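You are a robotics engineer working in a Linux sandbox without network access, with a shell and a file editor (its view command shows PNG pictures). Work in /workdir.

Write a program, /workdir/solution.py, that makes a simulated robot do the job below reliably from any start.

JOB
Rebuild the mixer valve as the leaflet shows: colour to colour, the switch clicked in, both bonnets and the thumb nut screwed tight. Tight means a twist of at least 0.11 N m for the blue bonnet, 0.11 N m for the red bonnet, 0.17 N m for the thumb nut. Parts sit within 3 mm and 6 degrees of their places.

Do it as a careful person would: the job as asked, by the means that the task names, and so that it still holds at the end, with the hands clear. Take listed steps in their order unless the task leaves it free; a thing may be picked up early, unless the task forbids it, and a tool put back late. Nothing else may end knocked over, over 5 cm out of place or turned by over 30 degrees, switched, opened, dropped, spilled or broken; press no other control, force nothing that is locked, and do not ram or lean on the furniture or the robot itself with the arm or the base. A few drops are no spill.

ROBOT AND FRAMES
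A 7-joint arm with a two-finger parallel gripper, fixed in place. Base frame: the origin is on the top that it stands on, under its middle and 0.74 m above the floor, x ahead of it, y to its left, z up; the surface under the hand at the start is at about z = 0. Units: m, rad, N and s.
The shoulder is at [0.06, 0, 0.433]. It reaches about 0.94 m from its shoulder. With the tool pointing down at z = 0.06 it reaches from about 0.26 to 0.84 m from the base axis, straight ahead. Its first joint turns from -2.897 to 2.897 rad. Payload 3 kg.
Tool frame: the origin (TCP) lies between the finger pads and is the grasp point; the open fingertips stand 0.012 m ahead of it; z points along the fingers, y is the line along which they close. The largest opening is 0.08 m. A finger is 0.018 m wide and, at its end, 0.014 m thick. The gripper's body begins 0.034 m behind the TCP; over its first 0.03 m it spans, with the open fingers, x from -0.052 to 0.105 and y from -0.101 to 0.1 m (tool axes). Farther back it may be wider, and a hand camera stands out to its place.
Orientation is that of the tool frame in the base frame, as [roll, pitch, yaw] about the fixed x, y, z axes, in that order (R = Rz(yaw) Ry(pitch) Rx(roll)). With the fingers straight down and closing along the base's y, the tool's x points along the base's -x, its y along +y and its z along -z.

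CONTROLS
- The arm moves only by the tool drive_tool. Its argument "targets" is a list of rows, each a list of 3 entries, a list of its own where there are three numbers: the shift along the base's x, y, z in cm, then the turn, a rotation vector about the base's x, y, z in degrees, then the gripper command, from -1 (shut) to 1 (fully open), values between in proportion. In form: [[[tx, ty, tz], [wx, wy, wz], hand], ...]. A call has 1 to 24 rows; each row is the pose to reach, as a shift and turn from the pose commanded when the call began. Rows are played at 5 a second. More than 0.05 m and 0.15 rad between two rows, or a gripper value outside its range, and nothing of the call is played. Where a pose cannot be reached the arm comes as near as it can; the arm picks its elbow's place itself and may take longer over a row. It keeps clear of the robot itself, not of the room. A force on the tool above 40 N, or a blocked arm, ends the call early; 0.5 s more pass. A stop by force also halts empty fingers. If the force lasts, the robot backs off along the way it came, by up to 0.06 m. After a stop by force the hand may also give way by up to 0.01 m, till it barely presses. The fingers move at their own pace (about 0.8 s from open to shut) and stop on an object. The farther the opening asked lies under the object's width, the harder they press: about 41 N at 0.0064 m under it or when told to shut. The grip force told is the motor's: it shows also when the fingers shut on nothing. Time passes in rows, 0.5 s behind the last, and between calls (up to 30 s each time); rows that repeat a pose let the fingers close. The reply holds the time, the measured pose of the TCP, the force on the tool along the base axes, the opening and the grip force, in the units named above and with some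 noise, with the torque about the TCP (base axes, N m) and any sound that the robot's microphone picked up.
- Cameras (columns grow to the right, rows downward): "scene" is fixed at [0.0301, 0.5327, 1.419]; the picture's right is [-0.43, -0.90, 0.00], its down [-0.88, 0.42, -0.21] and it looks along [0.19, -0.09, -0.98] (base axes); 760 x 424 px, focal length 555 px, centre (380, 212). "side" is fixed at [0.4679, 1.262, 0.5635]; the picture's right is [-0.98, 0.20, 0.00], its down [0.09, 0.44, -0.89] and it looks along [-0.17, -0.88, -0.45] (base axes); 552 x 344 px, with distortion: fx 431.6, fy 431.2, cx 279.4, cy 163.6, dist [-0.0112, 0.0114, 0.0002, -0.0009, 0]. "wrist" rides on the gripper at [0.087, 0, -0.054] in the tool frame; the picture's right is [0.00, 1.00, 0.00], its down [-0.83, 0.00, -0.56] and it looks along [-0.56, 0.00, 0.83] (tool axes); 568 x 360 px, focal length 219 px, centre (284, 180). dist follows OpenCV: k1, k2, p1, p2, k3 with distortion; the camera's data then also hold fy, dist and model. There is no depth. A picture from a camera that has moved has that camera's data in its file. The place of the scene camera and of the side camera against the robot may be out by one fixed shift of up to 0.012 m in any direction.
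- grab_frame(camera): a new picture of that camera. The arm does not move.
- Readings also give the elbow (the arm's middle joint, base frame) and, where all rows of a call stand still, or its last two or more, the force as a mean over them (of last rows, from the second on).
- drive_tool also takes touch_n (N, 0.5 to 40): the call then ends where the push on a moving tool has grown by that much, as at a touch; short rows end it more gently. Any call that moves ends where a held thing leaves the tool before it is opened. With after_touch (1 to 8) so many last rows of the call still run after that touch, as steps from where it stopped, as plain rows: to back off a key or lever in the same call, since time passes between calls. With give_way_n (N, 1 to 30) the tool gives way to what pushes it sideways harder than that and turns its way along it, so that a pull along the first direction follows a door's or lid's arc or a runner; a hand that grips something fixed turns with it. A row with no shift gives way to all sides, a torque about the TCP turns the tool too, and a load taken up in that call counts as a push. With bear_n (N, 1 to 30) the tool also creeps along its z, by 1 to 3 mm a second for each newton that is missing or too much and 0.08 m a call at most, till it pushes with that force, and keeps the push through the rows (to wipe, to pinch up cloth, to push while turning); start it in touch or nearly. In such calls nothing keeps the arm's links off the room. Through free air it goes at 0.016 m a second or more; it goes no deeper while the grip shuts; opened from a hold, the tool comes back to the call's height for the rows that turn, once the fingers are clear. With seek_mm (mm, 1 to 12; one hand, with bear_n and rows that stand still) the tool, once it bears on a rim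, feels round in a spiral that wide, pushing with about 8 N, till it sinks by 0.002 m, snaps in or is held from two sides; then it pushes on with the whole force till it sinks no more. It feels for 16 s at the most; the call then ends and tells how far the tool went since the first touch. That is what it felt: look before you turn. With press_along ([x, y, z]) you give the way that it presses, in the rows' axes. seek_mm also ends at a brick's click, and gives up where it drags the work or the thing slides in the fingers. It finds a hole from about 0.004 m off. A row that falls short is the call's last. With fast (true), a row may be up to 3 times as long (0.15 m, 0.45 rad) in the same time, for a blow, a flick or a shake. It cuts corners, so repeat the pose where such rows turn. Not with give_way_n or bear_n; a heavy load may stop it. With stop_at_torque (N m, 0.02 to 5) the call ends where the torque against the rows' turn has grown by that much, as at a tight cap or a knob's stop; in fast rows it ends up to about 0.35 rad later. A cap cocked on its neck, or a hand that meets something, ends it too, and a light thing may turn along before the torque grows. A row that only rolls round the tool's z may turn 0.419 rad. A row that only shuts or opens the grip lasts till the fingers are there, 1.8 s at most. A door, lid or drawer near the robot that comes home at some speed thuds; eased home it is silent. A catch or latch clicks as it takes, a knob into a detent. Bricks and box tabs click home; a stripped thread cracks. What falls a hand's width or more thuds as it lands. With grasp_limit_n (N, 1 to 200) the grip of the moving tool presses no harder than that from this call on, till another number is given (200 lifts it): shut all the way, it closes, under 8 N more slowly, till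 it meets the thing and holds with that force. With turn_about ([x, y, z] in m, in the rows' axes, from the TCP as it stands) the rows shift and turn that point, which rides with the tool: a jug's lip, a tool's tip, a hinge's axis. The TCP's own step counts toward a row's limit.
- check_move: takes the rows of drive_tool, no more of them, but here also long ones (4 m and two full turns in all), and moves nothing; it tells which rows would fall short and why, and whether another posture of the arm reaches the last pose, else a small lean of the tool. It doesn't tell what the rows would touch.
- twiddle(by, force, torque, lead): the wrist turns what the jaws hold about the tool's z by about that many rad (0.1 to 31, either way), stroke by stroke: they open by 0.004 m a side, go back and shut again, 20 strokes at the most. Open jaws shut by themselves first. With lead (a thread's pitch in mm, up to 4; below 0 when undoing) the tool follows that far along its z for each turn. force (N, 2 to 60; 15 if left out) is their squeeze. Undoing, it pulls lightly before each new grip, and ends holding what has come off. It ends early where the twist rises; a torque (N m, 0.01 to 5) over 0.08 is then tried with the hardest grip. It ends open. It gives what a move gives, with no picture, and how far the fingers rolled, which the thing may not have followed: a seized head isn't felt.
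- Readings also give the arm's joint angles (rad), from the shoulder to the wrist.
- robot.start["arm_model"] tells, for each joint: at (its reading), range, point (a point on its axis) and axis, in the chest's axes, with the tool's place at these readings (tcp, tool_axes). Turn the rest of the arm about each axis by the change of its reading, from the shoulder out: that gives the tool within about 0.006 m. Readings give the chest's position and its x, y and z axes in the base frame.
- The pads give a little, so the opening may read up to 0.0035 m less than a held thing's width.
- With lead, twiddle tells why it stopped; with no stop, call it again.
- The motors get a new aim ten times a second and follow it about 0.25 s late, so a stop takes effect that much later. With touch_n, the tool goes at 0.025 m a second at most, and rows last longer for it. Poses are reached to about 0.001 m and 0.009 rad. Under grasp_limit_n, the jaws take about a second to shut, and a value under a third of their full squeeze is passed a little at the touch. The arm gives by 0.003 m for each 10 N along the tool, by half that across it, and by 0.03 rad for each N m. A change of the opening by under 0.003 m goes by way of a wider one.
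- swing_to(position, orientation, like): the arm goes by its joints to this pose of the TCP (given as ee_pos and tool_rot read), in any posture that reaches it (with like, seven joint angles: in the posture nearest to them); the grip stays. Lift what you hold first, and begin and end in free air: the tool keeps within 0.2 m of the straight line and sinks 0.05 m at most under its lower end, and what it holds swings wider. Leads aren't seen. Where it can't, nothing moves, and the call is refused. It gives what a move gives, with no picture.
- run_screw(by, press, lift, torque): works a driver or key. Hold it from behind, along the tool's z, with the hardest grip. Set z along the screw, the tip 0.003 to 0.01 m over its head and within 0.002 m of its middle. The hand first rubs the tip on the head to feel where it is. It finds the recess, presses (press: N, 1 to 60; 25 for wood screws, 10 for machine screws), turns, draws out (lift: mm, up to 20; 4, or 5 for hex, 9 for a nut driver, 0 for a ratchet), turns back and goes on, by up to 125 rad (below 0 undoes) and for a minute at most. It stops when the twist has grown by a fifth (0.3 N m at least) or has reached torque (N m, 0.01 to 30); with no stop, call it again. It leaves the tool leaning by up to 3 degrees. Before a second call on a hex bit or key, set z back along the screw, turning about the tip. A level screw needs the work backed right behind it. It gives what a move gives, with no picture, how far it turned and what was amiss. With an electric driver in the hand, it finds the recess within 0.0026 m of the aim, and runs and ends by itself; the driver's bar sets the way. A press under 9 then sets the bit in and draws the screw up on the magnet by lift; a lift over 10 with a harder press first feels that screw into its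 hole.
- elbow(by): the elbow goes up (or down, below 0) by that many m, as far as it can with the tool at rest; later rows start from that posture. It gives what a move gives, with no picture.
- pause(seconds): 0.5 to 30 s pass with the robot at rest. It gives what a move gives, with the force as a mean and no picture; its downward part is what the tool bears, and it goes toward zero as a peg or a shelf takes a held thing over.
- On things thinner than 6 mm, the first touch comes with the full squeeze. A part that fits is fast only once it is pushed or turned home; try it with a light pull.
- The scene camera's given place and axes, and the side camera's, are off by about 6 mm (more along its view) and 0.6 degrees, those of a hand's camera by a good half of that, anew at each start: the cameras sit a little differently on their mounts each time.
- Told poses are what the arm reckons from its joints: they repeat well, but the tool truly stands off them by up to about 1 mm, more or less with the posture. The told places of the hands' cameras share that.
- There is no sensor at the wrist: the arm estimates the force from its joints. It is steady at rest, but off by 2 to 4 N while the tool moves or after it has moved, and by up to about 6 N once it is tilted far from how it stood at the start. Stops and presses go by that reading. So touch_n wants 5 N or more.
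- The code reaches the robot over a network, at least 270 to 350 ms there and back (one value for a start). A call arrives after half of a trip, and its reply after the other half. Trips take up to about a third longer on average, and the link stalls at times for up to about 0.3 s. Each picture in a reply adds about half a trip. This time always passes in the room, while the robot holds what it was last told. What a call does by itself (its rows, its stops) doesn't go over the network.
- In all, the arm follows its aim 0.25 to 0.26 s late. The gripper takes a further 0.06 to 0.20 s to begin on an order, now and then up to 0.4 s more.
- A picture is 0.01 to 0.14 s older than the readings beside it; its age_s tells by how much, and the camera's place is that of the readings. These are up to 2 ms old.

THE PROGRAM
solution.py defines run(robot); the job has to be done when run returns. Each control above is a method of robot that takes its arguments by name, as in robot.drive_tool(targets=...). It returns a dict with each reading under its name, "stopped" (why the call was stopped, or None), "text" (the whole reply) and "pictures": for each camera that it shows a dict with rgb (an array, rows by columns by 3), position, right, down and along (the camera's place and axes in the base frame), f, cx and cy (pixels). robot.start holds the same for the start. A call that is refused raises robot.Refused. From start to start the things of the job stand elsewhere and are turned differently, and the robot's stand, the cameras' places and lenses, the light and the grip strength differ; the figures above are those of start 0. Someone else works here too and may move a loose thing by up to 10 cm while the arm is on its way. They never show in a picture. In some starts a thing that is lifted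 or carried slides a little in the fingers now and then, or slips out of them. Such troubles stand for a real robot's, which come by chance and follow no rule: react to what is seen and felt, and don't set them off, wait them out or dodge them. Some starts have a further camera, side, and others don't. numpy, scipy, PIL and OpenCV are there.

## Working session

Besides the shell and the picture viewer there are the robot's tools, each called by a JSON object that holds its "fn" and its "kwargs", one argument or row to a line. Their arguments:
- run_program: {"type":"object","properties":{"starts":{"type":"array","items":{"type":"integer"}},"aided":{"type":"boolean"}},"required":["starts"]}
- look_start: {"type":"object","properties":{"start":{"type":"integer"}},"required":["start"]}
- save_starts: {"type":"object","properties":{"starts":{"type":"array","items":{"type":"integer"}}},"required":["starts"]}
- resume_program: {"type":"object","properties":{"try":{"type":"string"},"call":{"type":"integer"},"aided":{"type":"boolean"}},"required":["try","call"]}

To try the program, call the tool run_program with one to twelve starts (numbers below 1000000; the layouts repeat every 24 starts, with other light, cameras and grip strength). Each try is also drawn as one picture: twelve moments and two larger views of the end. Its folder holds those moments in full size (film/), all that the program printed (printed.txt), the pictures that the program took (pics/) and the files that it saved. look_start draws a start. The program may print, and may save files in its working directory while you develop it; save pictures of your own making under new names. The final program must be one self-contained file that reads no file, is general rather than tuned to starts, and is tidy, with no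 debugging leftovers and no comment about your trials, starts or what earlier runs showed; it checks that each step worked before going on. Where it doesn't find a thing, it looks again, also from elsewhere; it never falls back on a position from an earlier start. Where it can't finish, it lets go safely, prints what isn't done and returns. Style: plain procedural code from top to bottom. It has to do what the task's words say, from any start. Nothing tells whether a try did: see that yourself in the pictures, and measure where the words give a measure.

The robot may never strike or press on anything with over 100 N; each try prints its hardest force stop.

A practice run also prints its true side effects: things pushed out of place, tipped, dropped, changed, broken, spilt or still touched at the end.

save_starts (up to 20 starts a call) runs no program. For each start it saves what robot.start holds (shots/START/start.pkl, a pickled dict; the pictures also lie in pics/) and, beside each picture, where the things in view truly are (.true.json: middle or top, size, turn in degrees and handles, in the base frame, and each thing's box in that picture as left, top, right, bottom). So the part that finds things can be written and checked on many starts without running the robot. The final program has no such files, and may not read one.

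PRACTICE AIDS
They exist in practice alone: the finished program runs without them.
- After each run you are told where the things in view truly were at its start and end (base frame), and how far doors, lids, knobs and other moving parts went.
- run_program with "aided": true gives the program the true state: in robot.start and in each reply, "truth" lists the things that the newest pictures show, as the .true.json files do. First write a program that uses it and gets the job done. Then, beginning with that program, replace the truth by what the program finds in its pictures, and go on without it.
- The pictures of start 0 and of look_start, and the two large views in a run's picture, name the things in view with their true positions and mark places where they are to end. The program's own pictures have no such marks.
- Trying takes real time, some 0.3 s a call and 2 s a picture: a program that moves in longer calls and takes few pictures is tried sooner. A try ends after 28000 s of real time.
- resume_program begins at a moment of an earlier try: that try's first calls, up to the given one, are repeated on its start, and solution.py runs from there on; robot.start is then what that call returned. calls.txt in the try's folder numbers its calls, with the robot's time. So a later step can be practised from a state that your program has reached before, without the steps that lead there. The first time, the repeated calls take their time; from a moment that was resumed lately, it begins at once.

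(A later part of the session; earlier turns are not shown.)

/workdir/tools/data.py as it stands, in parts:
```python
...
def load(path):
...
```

{"fn": "run_program", "kwargs": {
  "starts": [107,108,109,110,111,112,113,114,115,116],
  "aided": false
}}

```text
start 107: the program ran to its end; ended at 1366 s after 547 calls; force stops 0; side effects: none; picture: runs/050_start107/film.png
truly, at the start (base frame, m): ceramic sleeve middle [0.552, -0.138, 0.015], turned 97.0 degrees; white piston middle [0.615, -0.136, 0.009], turned 130.0 degrees; flow spring middle [0.608, -0.241, 0.009], turned 169.0 degrees; steel core middle [0.417, -0.29, 0.015], turned 144.0 degrees; brass tube middle [0.641, -0.318, 0.019], turned 157.0 degrees; blue coil middle [0.458, -0.18, 0.016], turned 133.0 degrees; ceramic sleeve middle [0.45, -0.048, 0.015], turned 131.0 degrees; white piston middle [0.394, 0.076, 0.009], turned 130.0 degrees; flow spring middle [0.236, 0.111, 0.009], turned 110.0 degrees; steel core middle [0.296, -0.074, 0.015], turned 128.0 degrees; brass tube middle [0.325, 0.158, 0.019], turned 140.0 degrees; red coil middle [0.253, -0.106, 0.016], turned 160.0 degrees; steel yoke middle [0.551, -0.391, 0.009], turned 111.0 degrees; cola tile middle [0.232, 0.058, 0.014], turned 112.0 degrees; blue bonnet middle [0.539, -0.254, 0.02], turned 124.0 degrees; red bonnet middle [0.347, -0.016, 0.02], turned 107.0 degrees
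truly, at the end (base frame, m): ceramic sleeve middle [0.398, -0.144, 0.105], turned 52.0 degrees; white piston middle [0.398, -0.143, 0.099], turned 77.0 degrees; flow spring middle [0.398, -0.143, 0.117], turned 125.0 degrees; steel core middle [0.355, -0.182, 0.105], turned -167.0 degrees; brass tube middle [0.355, -0.183, 0.117], turned 142.0 degrees; blue coil middle [0.383, -0.211, 0.114], turned 58.0 degrees; ceramic sleeve middle [0.452, -0.138, 0.105], turned 56.0 degrees; white piston middle [0.453, -0.138, 0.099], turned 115.0 degrees; flow spring middle [0.452, -0.139, 0.117], turned 155.0 degrees; brass tube middle [0.383, -0.211, 0.117], turned 126.0 degrees; red coil middle [0.356, -0.183, 0.114], turned 176.0 degrees; steel yoke middle [0.37, -0.197, 0.126], turned -45.0 degrees; cola tile middle [0.463, -0.103, 0.104], turned -45.0 degrees; blue bonnet middle [0.452, -0.138, 0.113], turned -159.0 degrees; red bonnet middle [0.398, -0.143, 0.113], turned 66.0 degrees; thumb nut middle [0.369, -0.196, 0.142], turned -89.0 degrees
The valve is rebuilt.

start 108: the program ran to its end; ended at 1250 s after 519 calls; force stops 0; side effects: none; picture: runs/050_start108/film.png
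truly, at the start (base frame, m): ceramic sleeve middle [0.547, 0.196, 0.015], turned 151.0 degrees; white piston middle [0.589, 0.177, 0.009], turned 148.0 degrees; flow spring middle [0.787, 0.197, 0.009], turned 143.0 degrees; steel core middle [0.612, -0.042, 0.015], turned -160.0 degrees; brass tube middle [0.832, 0.088, 0.019], turned 173.0 degrees; blue coil middle [0.658, 0.0, 0.016], turned -179.0 degrees; ceramic sleeve middle [0.436, 0.17, 0.015], turned 163.0 degrees; white piston middle [0.319, 0.231, 0.009], turned 151.0 degrees; flow spring middle [0.313, 0.132, 0.009], turned -178.0 degrees; steel core middle [0.267, 0.014, 0.015], turned -156.0 degrees; brass tube middle [0.193, 0.107, 0.019], turned 162.0 degrees; red coil middle [0.387, -0.068, 0.016], turned -141.0 degrees; steel yoke middle [0.74, -0.003, 0.009], turned 150.0 degrees; cola tile middle [0.261, -0.166, 0.014], turned 162.0 degrees; blue bonnet middle [0.601, 0.028, 0.02], turned -176.0 degrees; red bonnet middle [0.415, 0.05, 0.02], turned -160.0 degrees
truly, at the end (base frame, m): ceramic sleeve middle [0.483, 0.03, 0.105], turned 121.0 degrees; steel core middle [0.48, -0.028, 0.105], turned -126.0 degrees; brass tube middle [0.48, -0.028, 0.117], turned -126.0 degrees; blue coil middle [0.519, -0.028, 0.114], turned -149.0 degrees; ceramic sleeve middle [0.517, 0.072, 0.105], turned 163.0 degrees; brass tube middle [0.519, -0.028, 0.117], turned 162.0 degrees; red coil middle [0.481, -0.028, 0.114], turned -140.0 degrees; steel yoke middle [0.499, -0.027, 0.126], turned -180.0 degrees; cola tile middle [0.5, 0.105, 0.104], turned -180.0 degrees; blue bonnet middle [0.517, 0.072, 0.113], turned -142.0 degrees; red bonnet middle [0.483, 0.03, 0.113], turned 176.0 degrees; thumb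 nut middle [0.5, -0.028, 0.142], turned -121.0 degrees; micro switch middle [0.522, 0.02, 0.101], turned 180.0 degrees; leaflet middle [0.564, -0.233, 0.133], turned -171.0 degrees
Trouble: the tile slipped out of the fingers
The valve is rebuilt.

start 109: the program ran to its end; ended at 1444 s after 606 calls; force stops 0; side effects: none; picture: runs/050_start109/film.png
truly, at the start (base frame, m): ceramic sleeve middle [0.672, 0.055, 0.015], turned -178.0 degrees; white piston middle [0.653, 0.187, 0.009], turned 171.0 degrees; flow spring middle [0.695, 0.094, 0.009], turned 170.0 degrees; steel core middle [0.627, -0.036, 0.015], turned 167.0 degrees; brass tube middle [0.826, 0.028, 0.019], turned 149.0 degrees; blue coil middle [0.574, 0.026, 0.016], turned 147.0 degrees; ceramic sleeve middle [0.483, 0.188, 0.015], turned 163.0 degrees; white piston middle [0.23, 0.06, 0.009], turned 150.0 degrees; flow spring middle [0.239, 0.136, 0.009], turned 170.0 degrees; steel core middle [0.406, 0.07, 0.015], turned -152.0 degrees; brass tube middle [0.311, 0.008, 0.019], turned 165.0 degrees; red coil middle [0.39, 0.0, 0.016], turned -156.0 degrees; steel yoke middle [0.728, -0.009, 0.009], turned -159.0 degrees; cola tile middle [0.215, -0.087, 0.014], turned 145.0 degrees; blue bonnet middle [0.579, 0.161, 0.02], turned 172.0 degrees; red bonnet middle [0.339, 0.09, 0.02], turned -163.0 degrees
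truly, at the end (base frame, m): ceramic sleeve middle [0.517, 0.072, 0.105], turned 151.0 degrees; white piston middle [0.483, 0.03, 0.099], turned -161.0 degrees; flow spring middle [0.483, 0.03, 0.117], turned -159.0 degrees; steel core middle [0.481, -0.028, 0.105], turned 132.0 degrees; brass tube middle [0.48, -0.028, 0.117], turned 178.0 degrees; blue coil middle [0.519, -0.028, 0.114], turned 146.0 degrees; ceramic sleeve middle [0.483, 0.03, 0.105], turned 147.0 degrees; white piston middle [0.517, 0.072, 0.099], turned 148.0 degrees; flow spring middle [0.517, 0.073, 0.117], turned -159.0 degrees; steel core middle [0.52, -0.028, 0.105], turned -147.0 degrees; brass tube middle [0.519, -0.028, 0.117], turned 163.0 degrees; red coil middle [0.48, -0.028, 0.114], turned -156.0 degrees; steel yoke middle [0.5, -0.028, 0.126], turned -180.0 degrees; cola tile middle [0.501, 0.105, 0.104], turned 0.0 degrees; blue bonnet middle [0.517, 0.072, 0.113], turned -127.0 degrees; red bonnet middle [0.483, 0.03, 0.113], turned -162.0 degrees
Trouble: the piston was not between the fingers
Trouble: the spring is no longer where it was
The valve is rebuilt.

start 110: the program ran to its end; ended at 1397 s after 589 calls; force stops 0; side effects: none; picture: runs/050_start110/film.png
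truly, at the start (base frame, m): ceramic sleeve middle [0.746, 0.086, 0.015], turned 166.0 degrees; white piston middle [0.815, 0.061, 0.009], turned -161.0 degrees; flow spring middle [0.901, 0.043, 0.009], turned 145.0 degrees; steel core middle [0.723, 0.181, 0.015], turned -160.0 degrees; brass tube middle [0.813, 0.176, 0.019], turned -150.0 degrees; blue coil middle [0.642, -0.01, 0.016], turned 159.0 degrees; ceramic sleeve middle [0.411, 0.031, 0.015], turned -156.0 degrees; white piston middle [0.312, 0.1, 0.009], turned 146.0 degrees; flow spring middle [0.351, 0.026, 0.009], turned 148.0 degrees; steel core middle [0.4, -0.039, 0.015], turned -175.0 degrees; brass tube middle [0.243, 0.056, 0.019], turned 178.0 degrees; red coil middle [0.464, 0.07, 0.016], turned -148.0 degrees; steel yoke middle [0.777, -0.126, 0.009], turned -149.0 degrees; cola tile middle [0.203, 0.085, 0.014], turned 180.0 degrees; blue bonnet middle [0.619, 0.139, 0.02], turned -175.0 degrees; red bonnet middle [0.496, 0.149, 0.02], turned 156.0 degrees
truly, at the end (base frame, m): ceramic sleeve middle [0.567, 0.072, 0.105], turned 137.0 degrees; white piston middle [0.566, 0.072, 0.099], turned -99.0 degrees; flow spring middle [0.567, 0.072, 0.117], turned 56.0 degrees; steel core middle [0.57, -0.028, 0.105], turned 20.0 degrees; brass tube middle [0.53, -0.028, 0.117], turned 120.0 degrees; blue coil middle [0.57, -0.029, 0.114], turned 128.0 degrees; ceramic sleeve middle [0.533, 0.03, 0.105], turned 174.0 degrees; white piston middle [0.533, 0.03, 0.099], turned 86.0 degrees; flow spring middle [0.533, 0.03, 0.117], turned 148.0 degrees; steel core middle [0.53, -0.028, 0.105], turned -83.0 degrees; brass tube middle [0.57, -0.028, 0.117], turned -149.0 degrees; red coil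 middle [0.531, -0.028, 0.114], turned -119.0 degrees; steel yoke middle [0.55, -0.029, 0.126], turned 180.0 degrees; cola tile middle [0.551, 0.105, 0.104], turned 0.0 degrees; blue bonnet middle [0.567, 0.072, 0.113], turned -110.0 degrees; red bonnet middle [0.533, 0.03, 0.113], turned 96.0 degrees
Trouble: the tube slipped out of the fingers
The valve is rebuilt.

start 111: the program ran to its end; ended at 1355 s after 557 calls; force stops 0; side effects: none; picture: runs/050_start111/film.png
truly, at the start (base frame, m): ceramic sleeve middle [0.473, -0.105, 0.015], turned -18.0 degrees; white piston middle [0.329, -0.165, 0.009], turned -6.0 degrees; flow spring middle [0.216, -0.15, 0.009], turned 14.0 degrees; steel core middle [0.456, -0.198, 0.015], turned 35.0 degrees; brass tube middle [0.29, -0.065, 0.019], turned -25.0 degrees; blue coil middle [0.415, -0.089, 0.016], turned -17.0 degrees; ceramic sleeve middle [0.672, -0.131, 0.015], turned -10.0 degrees; white piston middle [0.747, -0.296, 0.009], turned -17.0 degrees; flow spring middle [0.836, -0.103, 0.009], turned -32.0 degrees; steel core middle [0.693, -0.282, 0.015], turned -34.0 degrees; brass tube middle [0.893, -0.134, 0.019], turned -12.0 degrees; red coil middle [0.7, -0.04, 0.016], turned 21.0 degrees; steel yoke middle [0.264, -0.199, 0.009], turned 5.0 degrees; cola tile middle [0.78, -0.2, 0.014], turned 29.0 degrees; blue bonnet middle [0.464, -0.261, 0.02], turned 20.0 degrees; red bonnet middle [0.565, -0.272, 0.02], turned 19.0 degrees
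truly, at the end (base frame, m): ceramic sleeve middle [0.567, -0.131, 0.105], turned 73.0 degrees; steel core middle [0.569, -0.073, 0.105], turned 65.0 degrees; brass tube middle [0.569, -0.073, 0.117], turned -25.0 degrees; blue coil middle [0.531, -0.073, 0.114], turned -17.0 degrees; ceramic sleeve middle [0.533, -0.172, 0.105], turned -40.0 degrees; white piston middle [0.533, -0.172, 0.099], turned -47.0 degrees; flow spring middle [0.566, -0.13, 0.117], turned -31.0 degrees; steel core middle [0.53, -0.072, 0.105], turned 28.0 degrees; brass tube middle [0.53, -0.073, 0.117], turned 49.0 degrees; red coil middle [0.57, -0.072, 0.114], turned -10.0 degrees; steel yoke middle [0.55, -0.073, 0.126], turned 0.0 degrees; cola tile middle [0.55, -0.205, 0.104], turned -180.0 degrees; blue bonnet middle [0.533, -0.172, 0.113], turned 53.0 degrees; red bonnet middle [0.567, -0.13, 0.113], turned 52.0 degrees; thumb nut middle [0.55, -0.072, 0.142], turned 119.0 degrees; micro switch middle [0.528, -0.12, 0.101], turned 180.0 degrees
The valve is rebuilt.

start 112: the program ran to its end; ended at 1415 s after 530 calls; force stops 0; side effects: none; picture: runs/050_start112/film.png
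truly, at the start (base frame, m): ceramic sleeve middle [0.637, 0.248, 0.015], turned 177.0 degrees; white piston middle [0.681, 0.171, 0.009], turned -165.0 degrees; flow spring middle [0.739, 0.375, 0.009], turned -169.0 degrees; steel core middle [0.715, 0.197, 0.015], turned 147.0 degrees; brass tube middle [0.84, 0.195, 0.019], turned -157.0 degrees; blue coil middle [0.582, 0.214, 0.016], turned 162.0 degrees; ceramic sleeve middle [0.375, 0.281, 0.015], turned 162.0 degrees; white piston middle [0.267, 0.297, 0.009], turned 163.0 degrees; flow spring middle [0.22, 0.17, 0.009], turned 144.0 degrees; steel core middle [0.332, 0.095, 0.015], turned -178.0 degrees; brass tube middle [0.166, 0.241, 0.019], turned 179.0 degrees; red coil middle [0.39, 0.156, 0.016], turned -178.0 degrees; steel yoke middle [0.748, 0.15, 0.009], turned -179.0 degrees; cola tile middle [0.231, 0.064, 0.014], turned 162.0 degrees; blue bonnet middle [0.568, 0.294, 0.02], turned -171.0 degrees; red bonnet middle [0.333, 0.229, 0.02], turned 151.0 degrees
truly, at the end (base frame, m): ceramic sleeve middle [0.517, 0.222, 0.105], turned -153.0 degrees; white piston middle [0.517, 0.222, 0.099], turned -168.0 degrees; flow spring middle [0.483, 0.181, 0.117], turned 106.0 degrees; steel core middle [0.48, 0.122, 0.105], turned 147.0 degrees; brass tube middle [0.519, 0.122, 0.117], turned -157.0 degrees; blue coil middle [0.519, 0.122, 0.114], turned 163.0 degrees; ceramic sleeve middle [0.483, 0.181, 0.105], turned 101.0 degrees; white piston middle [0.483, 0.181, 0.099], turned 139.0 degrees; flow spring middle [0.518, 0.221, 0.117], turned 114.0 degrees; steel core middle [0.52, 0.122, 0.105], turned -179.0 degrees; brass tube middle [0.48, 0.122, 0.117], turned 119.0 degrees; red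 coil middle [0.48, 0.122, 0.114], turned -149.0 degrees; steel yoke middle [0.501, 0.122, 0.126], turned 180.0 degrees; cola tile middle [0.231, 0.064, 0.014], turned 162.0 degrees; blue bonnet middle [0.517, 0.222, 0.113], turned -77.0 degrees; red bonnet middle [0.483, 0.18, 0.113], turned 6.0 degrees
Stopped: the nut does not screw tight
Not done: nut, tile

start 113: the program ran to its end; ended at 1786 s after 687 calls; force stops 0; side effects: none; picture: runs/050_start113/film.png
truly, at the start (base frame, m): ceramic sleeve middle [0.647, 0.136, 0.015], turned -172.0 degrees; white piston middle [0.736, 0.166, 0.009], turned -169.0 degrees; flow spring middle [0.697, 0.206, 0.009], turned -163.0 degrees; steel core middle [0.738, -0.007, 0.015], turned 165.0 degrees; brass tube middle [0.689, -0.021, 0.019], turned -148.0 degrees; blue coil middle [0.593, 0.01, 0.016], turned 153.0 degrees; ceramic sleeve middle [0.333, 0.125, 0.015], turned 146.0 degrees; white piston middle [0.263, 0.021, 0.009], turned 142.0 degrees; flow spring middle [0.225, 0.238, 0.009], turned -169.0 degrees; steel core middle [0.318, -0.07, 0.015], turned 152.0 degrees; brass tube middle [0.181, 0.031, 0.019], turned -143.0 degrees; red coil middle [0.318, -0.014, 0.016], turned -147.0 degrees; steel yoke middle [0.675, -0.097, 0.009], turned 152.0 degrees; cola tile middle [0.239, -0.117, 0.014], turned -162.0 degrees; blue bonnet middle [0.599, 0.091, 0.02], turned -173.0 degrees; red bonnet middle [0.377, 0.025, 0.02], turned -173.0 degrees
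truly, at the end (base frame, m): ceramic sleeve middle [0.483, 0.03, 0.105], turned 158.0 degrees; white piston middle [0.484, 0.03, 0.099], turned 131.0 degrees; flow spring middle [0.484, 0.03, 0.117], turned -174.0 degrees; steel core middle [0.481, -0.028, 0.105], turned 106.0 degrees; brass tube middle [0.481, -0.028, 0.117], turned -96.0 degrees; blue coil middle [0.519, -0.028, 0.114], turned 126.0 degrees; ceramic sleeve middle [0.517, 0.072, 0.105], turned 144.0 degrees; white piston middle [0.518, 0.072, 0.099], turned -127.0 degrees; flow spring middle [0.518, 0.072, 0.117], turned -173.0 degrees; steel core middle [0.519, -0.028, 0.105], turned -89.0 degrees; brass tube middle [0.519, -0.028, 0.117], turned -50.0 degrees; red coil middle [0.481, -0.028, 0.114], turned -148.0 degrees; steel yoke middle [0.501, -0.028, 0.126], turned 180.0 degrees; cola tile middle [0.239, -0.117, 0.014], turned -162.0 degrees; blue bonnet middle [0.517, 0.072, 0.113], turned -150.0 degrees; red bonnet middle [0.483, 0.03, 0.113], turned -79.0 degrees
Trouble: the spring slipped out of the fingers
Trouble: the tube slipped out of the fingers
Stopped: the nut does not screw tight
Not done: nut, tile

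start 114: the program ran to its end; ended at 1206 s after 507 calls; force stops 0; side effects: none; picture: runs/050_start114/film.png
truly, at the start (base frame, m): ceramic sleeve middle [0.395, 0.459, 0.015], turned -165.0 degrees; white piston middle [0.407, 0.53, 0.009], turned -127.0 degrees; flow spring middle [0.564, 0.65, 0.009], turned -142.0 degrees; steel core middle [0.468, 0.568, 0.015], turned -168.0 degrees; brass tube middle [0.589, 0.449, 0.019], turned -137.0 degrees; blue coil middle [0.603, 0.338, 0.016], turned -152.0 degrees; ceramic sleeve middle [0.343, 0.326, 0.015], turned -116.0 degrees; white piston middle [0.207, 0.269, 0.009], turned -173.0 degrees; flow spring middle [0.203, 0.197, 0.009], turned -115.0 degrees; steel core middle [0.29, 0.361, 0.015], turned -114.0 degrees; brass tube middle [0.251, 0.249, 0.019], turned -147.0 degrees; red coil middle [0.422, 0.235, 0.016], turned -158.0 degrees; steel yoke middle [0.669, 0.47, 0.009], turned -150.0 degrees; cola tile middle [0.356, 0.105, 0.014], turned -99.0 degrees; blue bonnet middle [0.499, 0.43, 0.02], turned -156.0 degrees; red bonnet middle [0.314, 0.259, 0.02], turned -117.0 degrees
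truly, at the end (base frame, m): ceramic sleeve middle [0.421, 0.382, 0.105], turned -151.0 degrees; white piston middle [0.427, 0.327, 0.099], turned -114.0 degrees; flow spring middle [0.42, 0.381, 0.117], turned 173.0 degrees; steel core middle [0.494, 0.312, 0.105], turned -152.0 degrees; brass tube middle [0.493, 0.312, 0.117], turned -122.0 degrees; blue coil middle [0.493, 0.312, 0.114], turned -136.0 degrees; ceramic sleeve middle [0.426, 0.327, 0.105], turned -162.0 degrees; white piston middle [0.42, 0.382, 0.099], turned -153.0 degrees; flow spring middle [0.427, 0.327, 0.117], turned -100.0 degrees; steel core middle [0.466, 0.285, 0.105], turned -129.0 degrees; brass tube middle [0.466, 0.285, 0.117], turned -163.0 degrees; red coil middle [0.467, 0.285, 0.114], turned -143.0 degrees; steel yoke middle [0.48, 0.299, 0.126], turned -135.0 degrees; cola tile middle [0.385, 0.392, 0.104], turned 45.0 degrees; blue bonnet middle [0.421, 0.381, 0.113], turned -137.0 degrees; red bonnet middle [0.426, 0.327, 0.113], turned -126.0 degrees
The valve is rebuilt.

start 115: the program ran to its end; ended at 981 s after 437 calls; force stops 0; side effects: none; picture: runs/050_start115/film.png
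truly, at the start (base frame, m): ceramic sleeve middle [0.509, -0.373, 0.015], turned 109.0 degrees; white piston middle [0.551, -0.429, 0.009], turned 174.0 degrees; flow spring middle [0.587, -0.441, 0.009], turned 103.0 degrees; steel core middle [0.445, -0.464, 0.015], turned 133.0 degrees; brass tube middle [0.643, -0.434, 0.019], turned 131.0 degrees; blue coil middle [0.44, -0.37, 0.016], turned 137.0 degrees; ceramic sleeve middle [0.454, -0.151, 0.015], turned 119.0 degrees; white piston middle [0.161, -0.123, 0.009], turned 98.0 degrees; flow spring middle [0.324, -0.067, 0.009], turned 131.0 degrees; steel core middle [0.251, -0.294, 0.015], turned 102.0 degrees; brass tube middle [0.253, -0.083, 0.019], turned 159.0 degrees; red coil middle [0.182, -0.304, 0.016], turned 120.0 degrees; steel yoke middle [0.519, -0.525, 0.009], turned 139.0 degrees; cola tile middle [0.19, -0.098, 0.014], turned 148.0 degrees; blue bonnet middle [0.542, -0.302, 0.02], turned 141.0 degrees; red bonnet middle [0.358, -0.25, 0.02], turned 123.0 degrees
truly, at the end (base frame, m): ceramic sleeve middle [0.417, -0.315, 0.105], turned 125.0 degrees; steel core middle [0.321, -0.36, 0.105], turned 85.0 degrees; brass tube middle [0.321, -0.36, 0.117], turned 56.0 degrees; blue coil middle [0.494, -0.428, 0.016], turned 137.0 degrees; ceramic sleeve middle [0.363, -0.321, 0.105], turned 104.0 degrees; steel core middle [0.348, -0.387, 0.105], turned 120.0 degrees; brass tube middle [0.348, -0.387, 0.117], turned -156.0 degrees; red coil middle [0.086, -0.393, 0.015], turned 131.0 degrees; steel yoke middle [0.519, -0.525, 0.009], turned 139.0 degrees; cola tile middle [0.19, -0.098, 0.014], turned 148.0 degrees; blue bonnet middle [0.417, -0.314, 0.113], turned -169.0 degrees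; red bonnet middle [0.363, -0.32, 0.113], turned 46.0 degrees; thumb nut middle [0.593, -0.625, 0.007], turned 146.0 degrees; micro switch middle [0.383, -0.355, 0.101], turned -45.0 degrees; leaflet middle [0.278, -0.596, 0.133], turned 115.0 degrees
Trouble: no clear way for the arm
Trouble: the red coil slipped out of the fingers
Trouble: no clear way for the arm
Trouble: no clear way for the arm
Trouble: no clear way for the arm
Trouble: no clear way for the arm
Trouble: no clear way for the arm
Stopped: one step went wrong again and again
Trouble: no clear way for the arm
Not done: red coil, blue coil, yoke, nut, tile

start 116: the program ran to its end; ended at 1361 s after 535 calls; force stops 0; side effects: none; picture: runs/050_start116/film.png
truly, at the start (base frame, m): ceramic sleeve middle [0.444, 0.117, 0.015], turned -6.0 degrees; white piston middle [0.316, -0.09, 0.009], turned -12.0 degrees; flow spring middle [0.199, -0.045, 0.009], turned 2.0 degrees; steel core middle [0.254, 0.108, 0.015], turned 32.0 degrees; brass tube middle [0.265, 0.227, 0.019], turned 31.0 degrees; blue coil middle [0.395, 0.21, 0.016], turned -11.0 degrees; ceramic sleeve middle [0.67, 0.043, 0.015], turned 9.0 degrees; white piston middle [0.761, 0.022, 0.009], turned 2.0 degrees; flow spring middle [0.716, -0.013, 0.009], turned 0.0 degrees; steel core middle [0.73, 0.059, 0.015], turned 12.0 degrees; brass tube middle [0.79, 0.221, 0.019], turned -22.0 degrees; red coil middle [0.607, 0.199, 0.016], turned -17.0 degrees; steel yoke middle [0.277, 0.055, 0.009], turned -7.0 degrees; cola tile middle [0.755, 0.1, 0.014], turned -11.0 degrees; blue bonnet middle [0.371, 0.124, 0.02], turned -8.0 degrees; red bonnet middle [0.583, 0.114, 0.02], turned 14.0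 degrees
truly, at the end (base frame, m): white piston middle [0.483, 0.077, 0.099], turned -13.0 degrees; flow spring middle [0.483, 0.077, 0.117], turned -27.0 degrees; steel core middle [0.481, 0.178, 0.105], turned -60.0 degrees; brass tube middle [0.521, 0.178, 0.117], turned -29.0 degrees; blue coil middle [0.482, 0.178, 0.114], turned -11.0 degrees; ceramic sleeve middle [0.483, 0.078, 0.105], turned 39.0 degrees; white piston middle [0.517, 0.12, 0.099], turned -23.0 degrees; flow spring middle [0.517, 0.12, 0.117], turned 1.0 degrees; steel core middle [0.52, 0.178, 0.105], turned 13.0 degrees; brass tube middle [0.482, 0.178, 0.117], turned 68.0 degrees; red coil middle [0.521, 0.179, 0.114], turned 14.0 degrees; steel yoke middle [0.501, 0.178, 0.126], turned 0.0 degrees; cola tile middle [0.501, 0.045, 0.104], turned -180.0 degrees; blue bonnet middle [0.483, 0.078, 0.113], turned 26.0 degrees; red bonnet middle [0.517, 0.12, 0.113], turned 138.0 degrees; thumb nut middle [0.5, 0.178, 0.142], turned -14.0 degrees
The valve is rebuilt.
```

```bash
cd /workdir; for s in 112 113; do echo == $s; tail -100 runs/050_start$s/calls.txt | awk '{printf "%s:%s:%s ", $1,$2,substr($4,1,5)} END {print ""}' | sed 's/drive/d/g; s/grab_/g/g'; done; echo; tail -40 runs/050_start115/calls.txt | awk '{printf "%s:%s:%s ", $1,$2,substr($4,1,5)} END {print ""}'
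```

```text
== 112
431:950.5:d 432:952.2:d 433:954.0:d 434:955.2:d 435:957.3:swing 436:957.6:g 437:960.4:d 438:962.5:d 439:962.9:g 440:964.5:d 441:964.9:g 442:970.1:d 443:970.4:g 444:972.2:d 445:975.0:d 446:976.6:pause 447:977.9:d 448:986.0:twidd 449:987.6:d 450:987.9:g 451:990.0:d 452:1031.0:twidd 453:1032.6:d 454:1032.9:g 455:1035.0:d 456:1076.6:twidd 457:1078.3:d 458:1078.6:g 459:1080.7:d 460:1121.3:twidd 461:1122.9:d 462:1123.3:g 463:1125.4:d 464:1190.7:twidd 465:1191.8:d 466:1192.1:g 467:1197.2:d 468:1198.7:d 469:1201.0:d 470:1202.3:d 471:1204.2:d 472:1205.5:d 473:1207.3:d 474:1208.6:d 475:1210.2:d 476:1211.5:d 477:1213.3:d 478:1214.6:d 479:1216.5:d 480:1243.6:twidd 481:1244.7:d 482:1245.2:g 483:1247.0:d 484:1248.5:d 485:1250.7:d 486:1252.0:d 487:1253.9:d 488:1255.4:d 489:1257.7:d 490:1259.0:d 491:1260.8:d 492:1262.3:d 493:1264.6:d 494:1266.1:d 495:1268.0:d 496:1313.4:twidd 497:1314.5:d 498:1314.9:g 499:1317.5:d 500:1318.8:d 501:1321.0:d 502:1322.4:d 503:1324.3:d 504:1325.8:d 505:1328.0:d 506:1329.3:d 507:1331.2:d 508:1332.6:d 509:1335.2:d 510:1336.4:d 511:1338.2:d 512:1382.9:twidd 513:1384.5:d 514:1384.8:g 515:1389.1:d 516:1390.4:d 517:1392.6:d 518:1393.9:d 519:1395.7:d 520:1397.2:d 521:1399.5:d 522:1400.7:d 523:1402.5:d 524:1404.0:d 525:1406.3:d 526:1407.6:d 527:1409.6:d 528:1410.7:d 529:1411.8:d 530:1414.6:d 
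== 113
588:1325.1:d 589:1325.5:g 590:1327.5:d 591:1329.5:d 592:1332.2:swing 593:1332.5:g 594:1335.2:d 595:1337.4:d 596:1337.8:g 597:1339.4:d 598:1339.9:g 599:1345.8:d 600:1346.2:g 601:1347.9:d 602:1350.0:d 603:1351.8:pause 604:1353.1:d 605:1361.3:twidd 606:1363.0:d 607:1363.5:g 608:1366.6:d 609:1406.2:twidd 610:1407.9:d 611:1408.3:g 612:1410.8:d 613:1451.4:twidd 614:1452.5:d 615:1452.9:g 616:1455.0:d 617:1494.7:twidd 618:1496.3:d 619:1496.8:g 620:1499.1:d 621:1541.0:twidd 622:1542.1:d 623:1542.6:g 624:1544.7:d 625:1546.2:d 626:1548.5:d 627:1550.3:d 628:1552.2:d 629:1553.8:d 630:1556.1:d 631:1557.8:d 632:1559.8:d 633:1561.0:d 634:1563.3:d 635:1565.1:d 636:1567.0:d 637:1611.6:twidd 638:1612.7:d 639:1613.2:g 640:1615.3:d 641:1616.7:d 642:1619.0:d 643:1620.4:d 644:1622.3:d 645:1623.8:d 646:1626.2:d 647:1627.9:d 648:1629.8:d 649:1631.6:d 650:1634.0:d 651:1635.7:d 652:1637.6:d 653:1681.6:twidd 654:1682.7:d 655:1683.2:g 656:1685.3:d 657:1686.6:d 658:1688.6:d 659:1690.3:d 660:1692.2:d 661:1693.5:d 662:1695.8:d 663:1697.7:d 664:1699.7:d 665:1701.1:d 666:1703.4:d 667:1705.2:d 668:1707.1:d 669:1756.2:twidd 670:1757.4:d 671:1757.9:g 672:1760.0:d 673:1761.5:d 674:1763.4:d 675:1764.7:d 676:1766.7:d 677:1768.3:d 678:1770.1:d 679:1771.4:d 680:1773.0:d 681:1774.5:d 682:1776.8:d 683:1778.6:d 684:1780.5:d 685:1781.7:d 686:1782.8:d 687:1785.7:d 

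398:898.1:grab_ 399:900.8:drive 400:902.8:drive 401:903.0:grab_ 402:905.0:drive 403:905.2:grab_ 404:908.0:drive 405:910.1:swing 406:911.9:swing 407:913.7:drive 408:916.3:drive 409:917.7:drive 410:919.5:drive 411:921.3:swing 412:923.3:swing 413:923.6:grab_ 414:926.9:swing 415:927.2:grab_ 416:928.9:swing 417:929.2:grab_ 418:930.4:swing 419:930.7:grab_ 420:935.0:drive 421:939.3:swing 422:941.0:swing 423:941.3:grab_ 424:943.9:drive 425:945.9:drive 426:946.2:grab_ 427:947.6:drive 428:947.9:grab_ 429:950.7:drive 430:953.5:drive 431:956.9:drive 432:959.7:drive 433:962.9:drive 434:970.8:drive 435:976.1:drive 436:977.3:drive 437:981.3:drive 
```

```bash
cd /workdir && python3 - <<'E'
import glob,cv2,numpy as np,json
rows=[]
for s in (112,113,114):
    fs=sorted(glob.glob(f'runs/050_start{s}/pics/*_wrist.png'))
    fs=fs[-9:] if s!=114 else fs[-14:-5]
    row=[]
    for f in fs:
        im=cv2.imread(f)[170:320,214:354]; im=cv2.resize(im,None,fx=1.2,fy=1.2,interpolation=cv2.INTER_CUBIC)
        im=(255*(im/255.)**0.7).astype(np.uint8)
        cv2.putText(im,f'{s} '+f[-13:-10],(3,14),0,0.45,(0,255,255),1); row.append(im)
    print(s,[round(json.load(open(f[:-3]+'json'))['position'][2]*1000-53.6,1) for f in fs])
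    rows.append(np.hstack(row))
cv2.imwrite('tmp/a.png',np.vstack(rows))
E
```

```text
112 [175.6, 155.2, 155.6, 152.0, 150.0, 151.1, 150.6, 151.0, 150.3]
113 [176.0, 156.9, 156.5, 153.1, 151.8, 151.3, 152.8, 153.4, 152.5]
114 [15.1, 15.2, 175.6, 156.5, 154.8, 153.0, 151.1, 149.3, 186.1]
```

View /workdir/tmp/a.png

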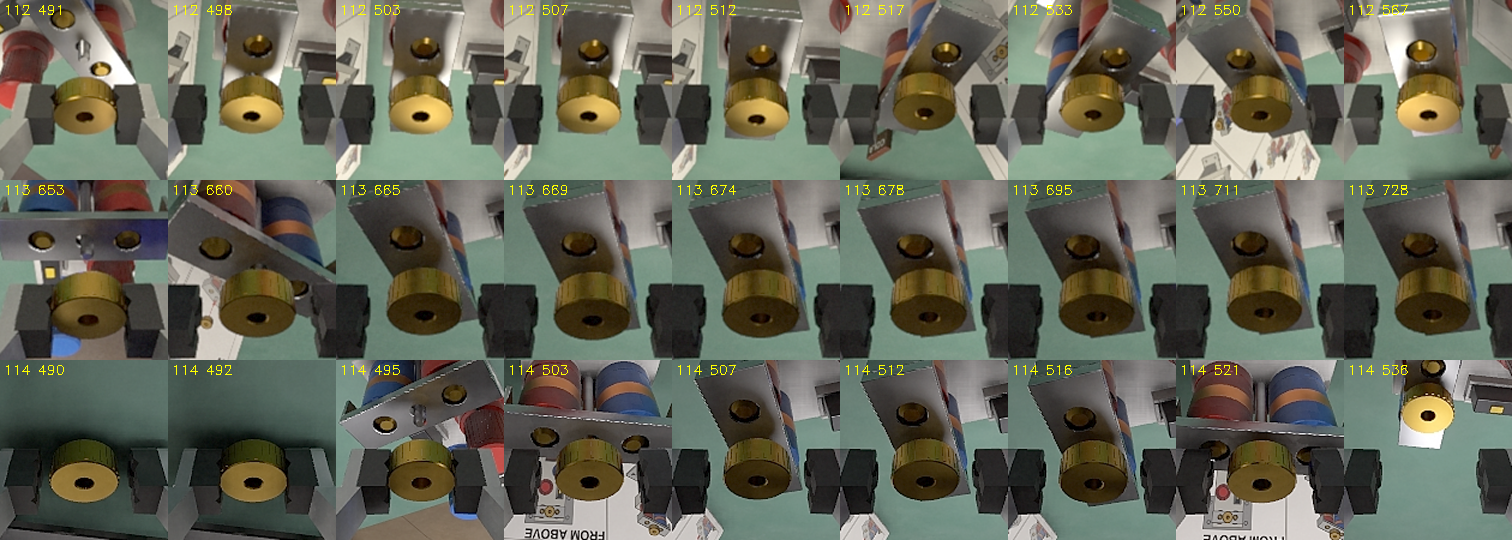

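```bash
cd /workdir; wc -l src/*.py; cat src/8_fit.py
```

```text
  304 src/1_head.py
  311 src/2_arm.py
  166 src/3_see.py
  163 src/4_room.py
  370 src/5_survey.py
  134 src/6_grasp.py
  217 src/7_take.py
  185 src/8_fit.py
   65 src/9_run.py
 1915 total
# ---------------------------------------------------------------- fitting

def step_for(name, at, enter, end, rest=None, pitch=0.0, torque=0.0):
    """A part, its place on the valve, the heights of its foot as it enters, as it ends and as it is first let go,
    and its thread's pitch and the twist that makes it tight."""
    return SimpleNamespace(name=name, at=at, enter=enter, end=end, rest=end if rest is None else rest,
                           pitch=pitch, torque=torque)


STEPS = ([step_for("switch", SWITCH_SOCKET, 7, 0)]
         + [step_for("sleeve", at, 10.6, 0) for at in NECK.values()]
         + [step_for("piston", at, 30, 0, 22) for at in NECK.values()]
         + [step_for("spring", at, 30, 18, 21) for at in NECK.values()]
         + [step_for(f"{colour} bonnet", at, 36, 3, 10, 2.0, 0.11) for colour, at in NECK.items()]
         + [step_for("core", at, 8, 0) for at in RING.values()]
         + [step_for("tube", at, 30, 8) for at in RING.values()]
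         + [step_for(f"{colour} coil", at, 46, 8) for colour, at in RING.items()]
         + [step_for("yoke", (0, 0), 44, 28), step_for("nut", (0, 0), 54, 45, 52, 1.25, 0.17)]
         + [step_for("tile", TILE_SOCKET, 8, 0)])


def seats_of(step):
    """The poses in the valve's frame that a part may end in."""
    count, first = 12 if is_round(shape_of(step.name)) else 2, np.pi / 2 * (step.name == "switch")
    return [pose(*step.at, step.end, first + 2 * np.pi * k / count) for k in range(count)]


def valve_from_here(view, more=()):
    """The valve's pose as this picture shows it, which takes out the arm's error in this posture."""
    def place(x, view=None):
        return W.valve.pose @ nudge(x, (0, 1, 2, 5))

    things = W.fitted + list(more) + ([make_thing("held", W.held.shape, view.tool @ W.grip)] if W.held else [])
    x, W.clarity = fit([view], VALVE_MARKS + VALVE_BLOCK, place, [1, 1, 0.1, 0.3], things, step=1.0, screens=VALVE_STUD)
    dev("  valve", x.round(2), "match %.2f" % W.clarity)
    return place(x)


def bring_over(step):
    """Carry the held part over its place; gives the pose in the valve's frame that it is to end in."""
    part, seats = W.held, seats_of(step)
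    poses = [shifted(W.valve.pose @ seat @ inverse(W.grip), UP * (step.rest - step.end)) for seat in seats]
    W.held = None
    plans = rate_poses(poses, [UP] * len(poses), hand_points(W.width + 7), all_things())
    W.held = part
    if step.torque:  # the wrist should have room to start the thread before the fingers first open
        plans.sort(key=lambda plan: 2.5 * (plan.joints[6] > -0.7) - plan.ease)
    dev("  plans", [(p.index, round(p.room, 1), round(p.ease, 1)) for p in plans[:4]])
    if not plans:
        raise Trouble(f"the arm can't hold the {part.name} over its place")
    hover = shifted(plans[0].pose, UP * (step.enter - step.rest + 16))
    carry_to(hover, postures([hover], plans[0].joints)[0][0])
    return seats[plans[0].index]


def lower(step, seat):
    """Line the held part up by sight and let it down by touch; tells whether it went in."""
    view = look()
    measure_in_hand(view, (0.1, 0.3, 0.7))
    home = shifted(valve_from_here(view) @ seat @ inverse(W.grip), -UP * step.end)
    lowest = step.rest - 6
    if step.rest > step.end and not step.torque:  # the part slides into the sleeve, and the fingers stay above that
        lowest = max(lowest, step.enter + 13 - W.grip[2, 3])
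    if step.name == "switch":  # a stop by force can pull it out of its catch again
        lowest = 2.5
    inside, W.way_out = min(max(step.rest, lowest) + 3, step.enter - 1.2), UP * HOVER
    move(shifted(home, UP * (step.enter + 4)), 6, touch_n=12)
    for feel in (True, True, False):
        move(shifted(home, UP * lowest), 1.5, touch_n=10)
        dev("  lower", step.name, bool(W.reply["stopped"]), W.tool[:3, :3].T @ (W.tool - home)[:3, 3] * [1, 1, -1], W.force)
        if feel and (W.tool - home)[2, 3] > inside:
            move(W.aim, rest=3, bear_n=8, seek_mm=4)
            dev("  seek", W.tool[:3, :3].T @ (W.tool - home)[:3, 3] * [1, 1, -1], W.force, W.reply["stopped"])
            home[:2, 3] = W.tool[:2, 3]
        if step.torque and (W.tool - home)[2, 3] < step.rest - 3.5:  # its thread is not where it should be
            break
        if (W.tool - home)[2, 3] <= inside:
            return True
    move(shifted(home, UP * (step.enter + 16)), 6)
    return False


def click_in():
    """Push the switch on till its catch is heard to take."""
    start = W.aim
    for depth in np.arange(2, 12, 1.0):
        if not W.clicked:
            move(shifted(start, -UP * depth), 1, rest=1)
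    dev("  click", W.clicked, (W.aim - start)[2, 3], W.force)
    if not W.clicked:
        raise Trouble("the switch did not click in")


def twist_rises(torque):
    """Turn the screwed part on with the full grip; tells whether the twist rose by that torque."""
    start, opening = W.aim, W.opening
    set_fingers(0)
    grip = W.reply["grip_force"]  # DEV
    stopped = move(start @ pose(yaw=0.6), stop_at_torque=torque)
    dev("  twist %.2f" % torque, "torque" in str(stopped), "at %.2f" % np.linalg.norm(turn_between(start, W.tool)), "grip", grip)
    set_fingers(opening)
    move(start)
    return "torque" in str(stopped)


def screw_tight(step):
    """Turn the held part down its thread; tells whether it has been felt twice to be tight."""
    touched = W.tool
    note(W.robot.pause(seconds=0.8))
    dev("  eased", (W.tool - touched)[:3, 3], W.force)
    move(touched, 1.5, rest=1)  # the hand eases off after a touch, which lifts the part from its thread
    dev("  back", (W.tool - touched)[:3, 3], W.force)
    part, W.held = W.held, None
    part.pose, width = W.tool @ W.grip, W.width
    top, turned, whole = W.tool[2, 3], 0.0, (step.rest - step.end) / step.pitch * 2 * np.pi
    for turn in [2.5] + [10] * 7:
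        stopped = note(W.robot.twiddle(by=turn, force=15, torque=step.torque + 0.04, lead=step.pitch))
        turned += abs(W.reply["fingers rolled"])
        gone = "nothing" in str(stopped) or W.width < width - 5
        set_fingers(HOLDS[kind_of(step.name)][1] + 14)
        if gone:
            lose(part, "came off its thread")
        look()
        dev("  twiddle", str(stopped)[:12], W.tool[:2, 3] - part.pose[:2, 3], "down %.2f" % (top - W.tool[2, 3]), "turned %.1f" % turned, "q7 %.2f" % W.joints[6])
        height = top - min(turned, 0.75 * whole) * step.pitch / 2 / np.pi
        yaw = yaw_of(W.tool) + np.clip(W.joints[6] + 0.5, -2.5, 2.5)  # leaves the wrist room both ways
        move(hand_pose((*part.pose[:2, 3], height), yaw))
        if stopped or turned > whole:
            if ("torque" in str(stopped)) + sum(twist_rises(step.torque + more) for more in (0.14, 0.08, 0.04)) > 1:
                return True
    return False


def shows_seated(view, step, seat):
    """Whether a picture shows the step's part upright and right down in its place."""
    shape = shape_of(step.name)
    T = valve_from_here(view, [make_thing("part", shape, W.valve.pose @ seat)]) @ seat
    x, match = fit([view], shape, lambda x, _: T @ nudge(x, range(6)), [0.5, 0.5, 2, 3, 3, 1], all_things(), step=0.7)
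    dev("  seat", step.name, x.round(2), "match %.2f" % match)
    return match > np.clip(0.73 * W.clarity, 0.33, 0.48) and x[2] < 4 and np.hypot(*x[3:5]) < 15


def is_seated(step, seat):
    """Look at a part that was let go: from where the hand is, then from straight above and from the side."""
    if shows_seated(look(), step, seat):
        return True
    move(shifted(W.tool, UP * 30), 15)
    top, yaw = carry(W.valve.pose @ seat, [0, 0, 20]), yaw_of(W.tool)
    for turn, ray in ((0, (0, -0.66)), (1.5, (0, -0.1))):
        view = look_from([aim(top, yaw + turn + more, 0, 175, ray) for more in (0, 0.8, -0.8, 1.6, -1.6)])
        if shows_seated(view, step, seat):
            return True
    return False


def fell_into_place(step):
    """Whether a part that needs no push or turn was lost right over its place and is seen to sit there."""
    part, seat = W.lost[0], seats_of(step)[0]
    if part.name != step.name or step.torque or step.name == "switch":
        return False
    return np.linalg.norm((part.pose - W.valve.pose @ seat)[:2, 3]) < 12 and is_seated(step, seat)


def fit_part(step):
    if W.lost and fell_into_place(step):
        W.lost[0].pose = W.valve.pose @ seats_of(step)[0]
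        return W.fitted.append(W.lost.pop(0))
    fetch(step.name)
    part, seat = W.held, bring_over(step)
    if not any(lower(step, seat) for _ in range(2)):
        raise Trouble(f"the {step.name} does not go in")
    if step.name == "switch":
        click_in()
    if not step.torque:
        let_go()
    elif not screw_tight(step):
        raise DeadEnd(f"the {step.name} does not screw tight")
    part.pose = W.valve.pose @ seat
    move(shifted(W.tool, UP * 35), 12)
    if not is_seated(step, seat):
        lose(part, "did not stay in its place")
    W.fitted.append(part)
    move(shifted(W.tool, UP * 30), 15)
```

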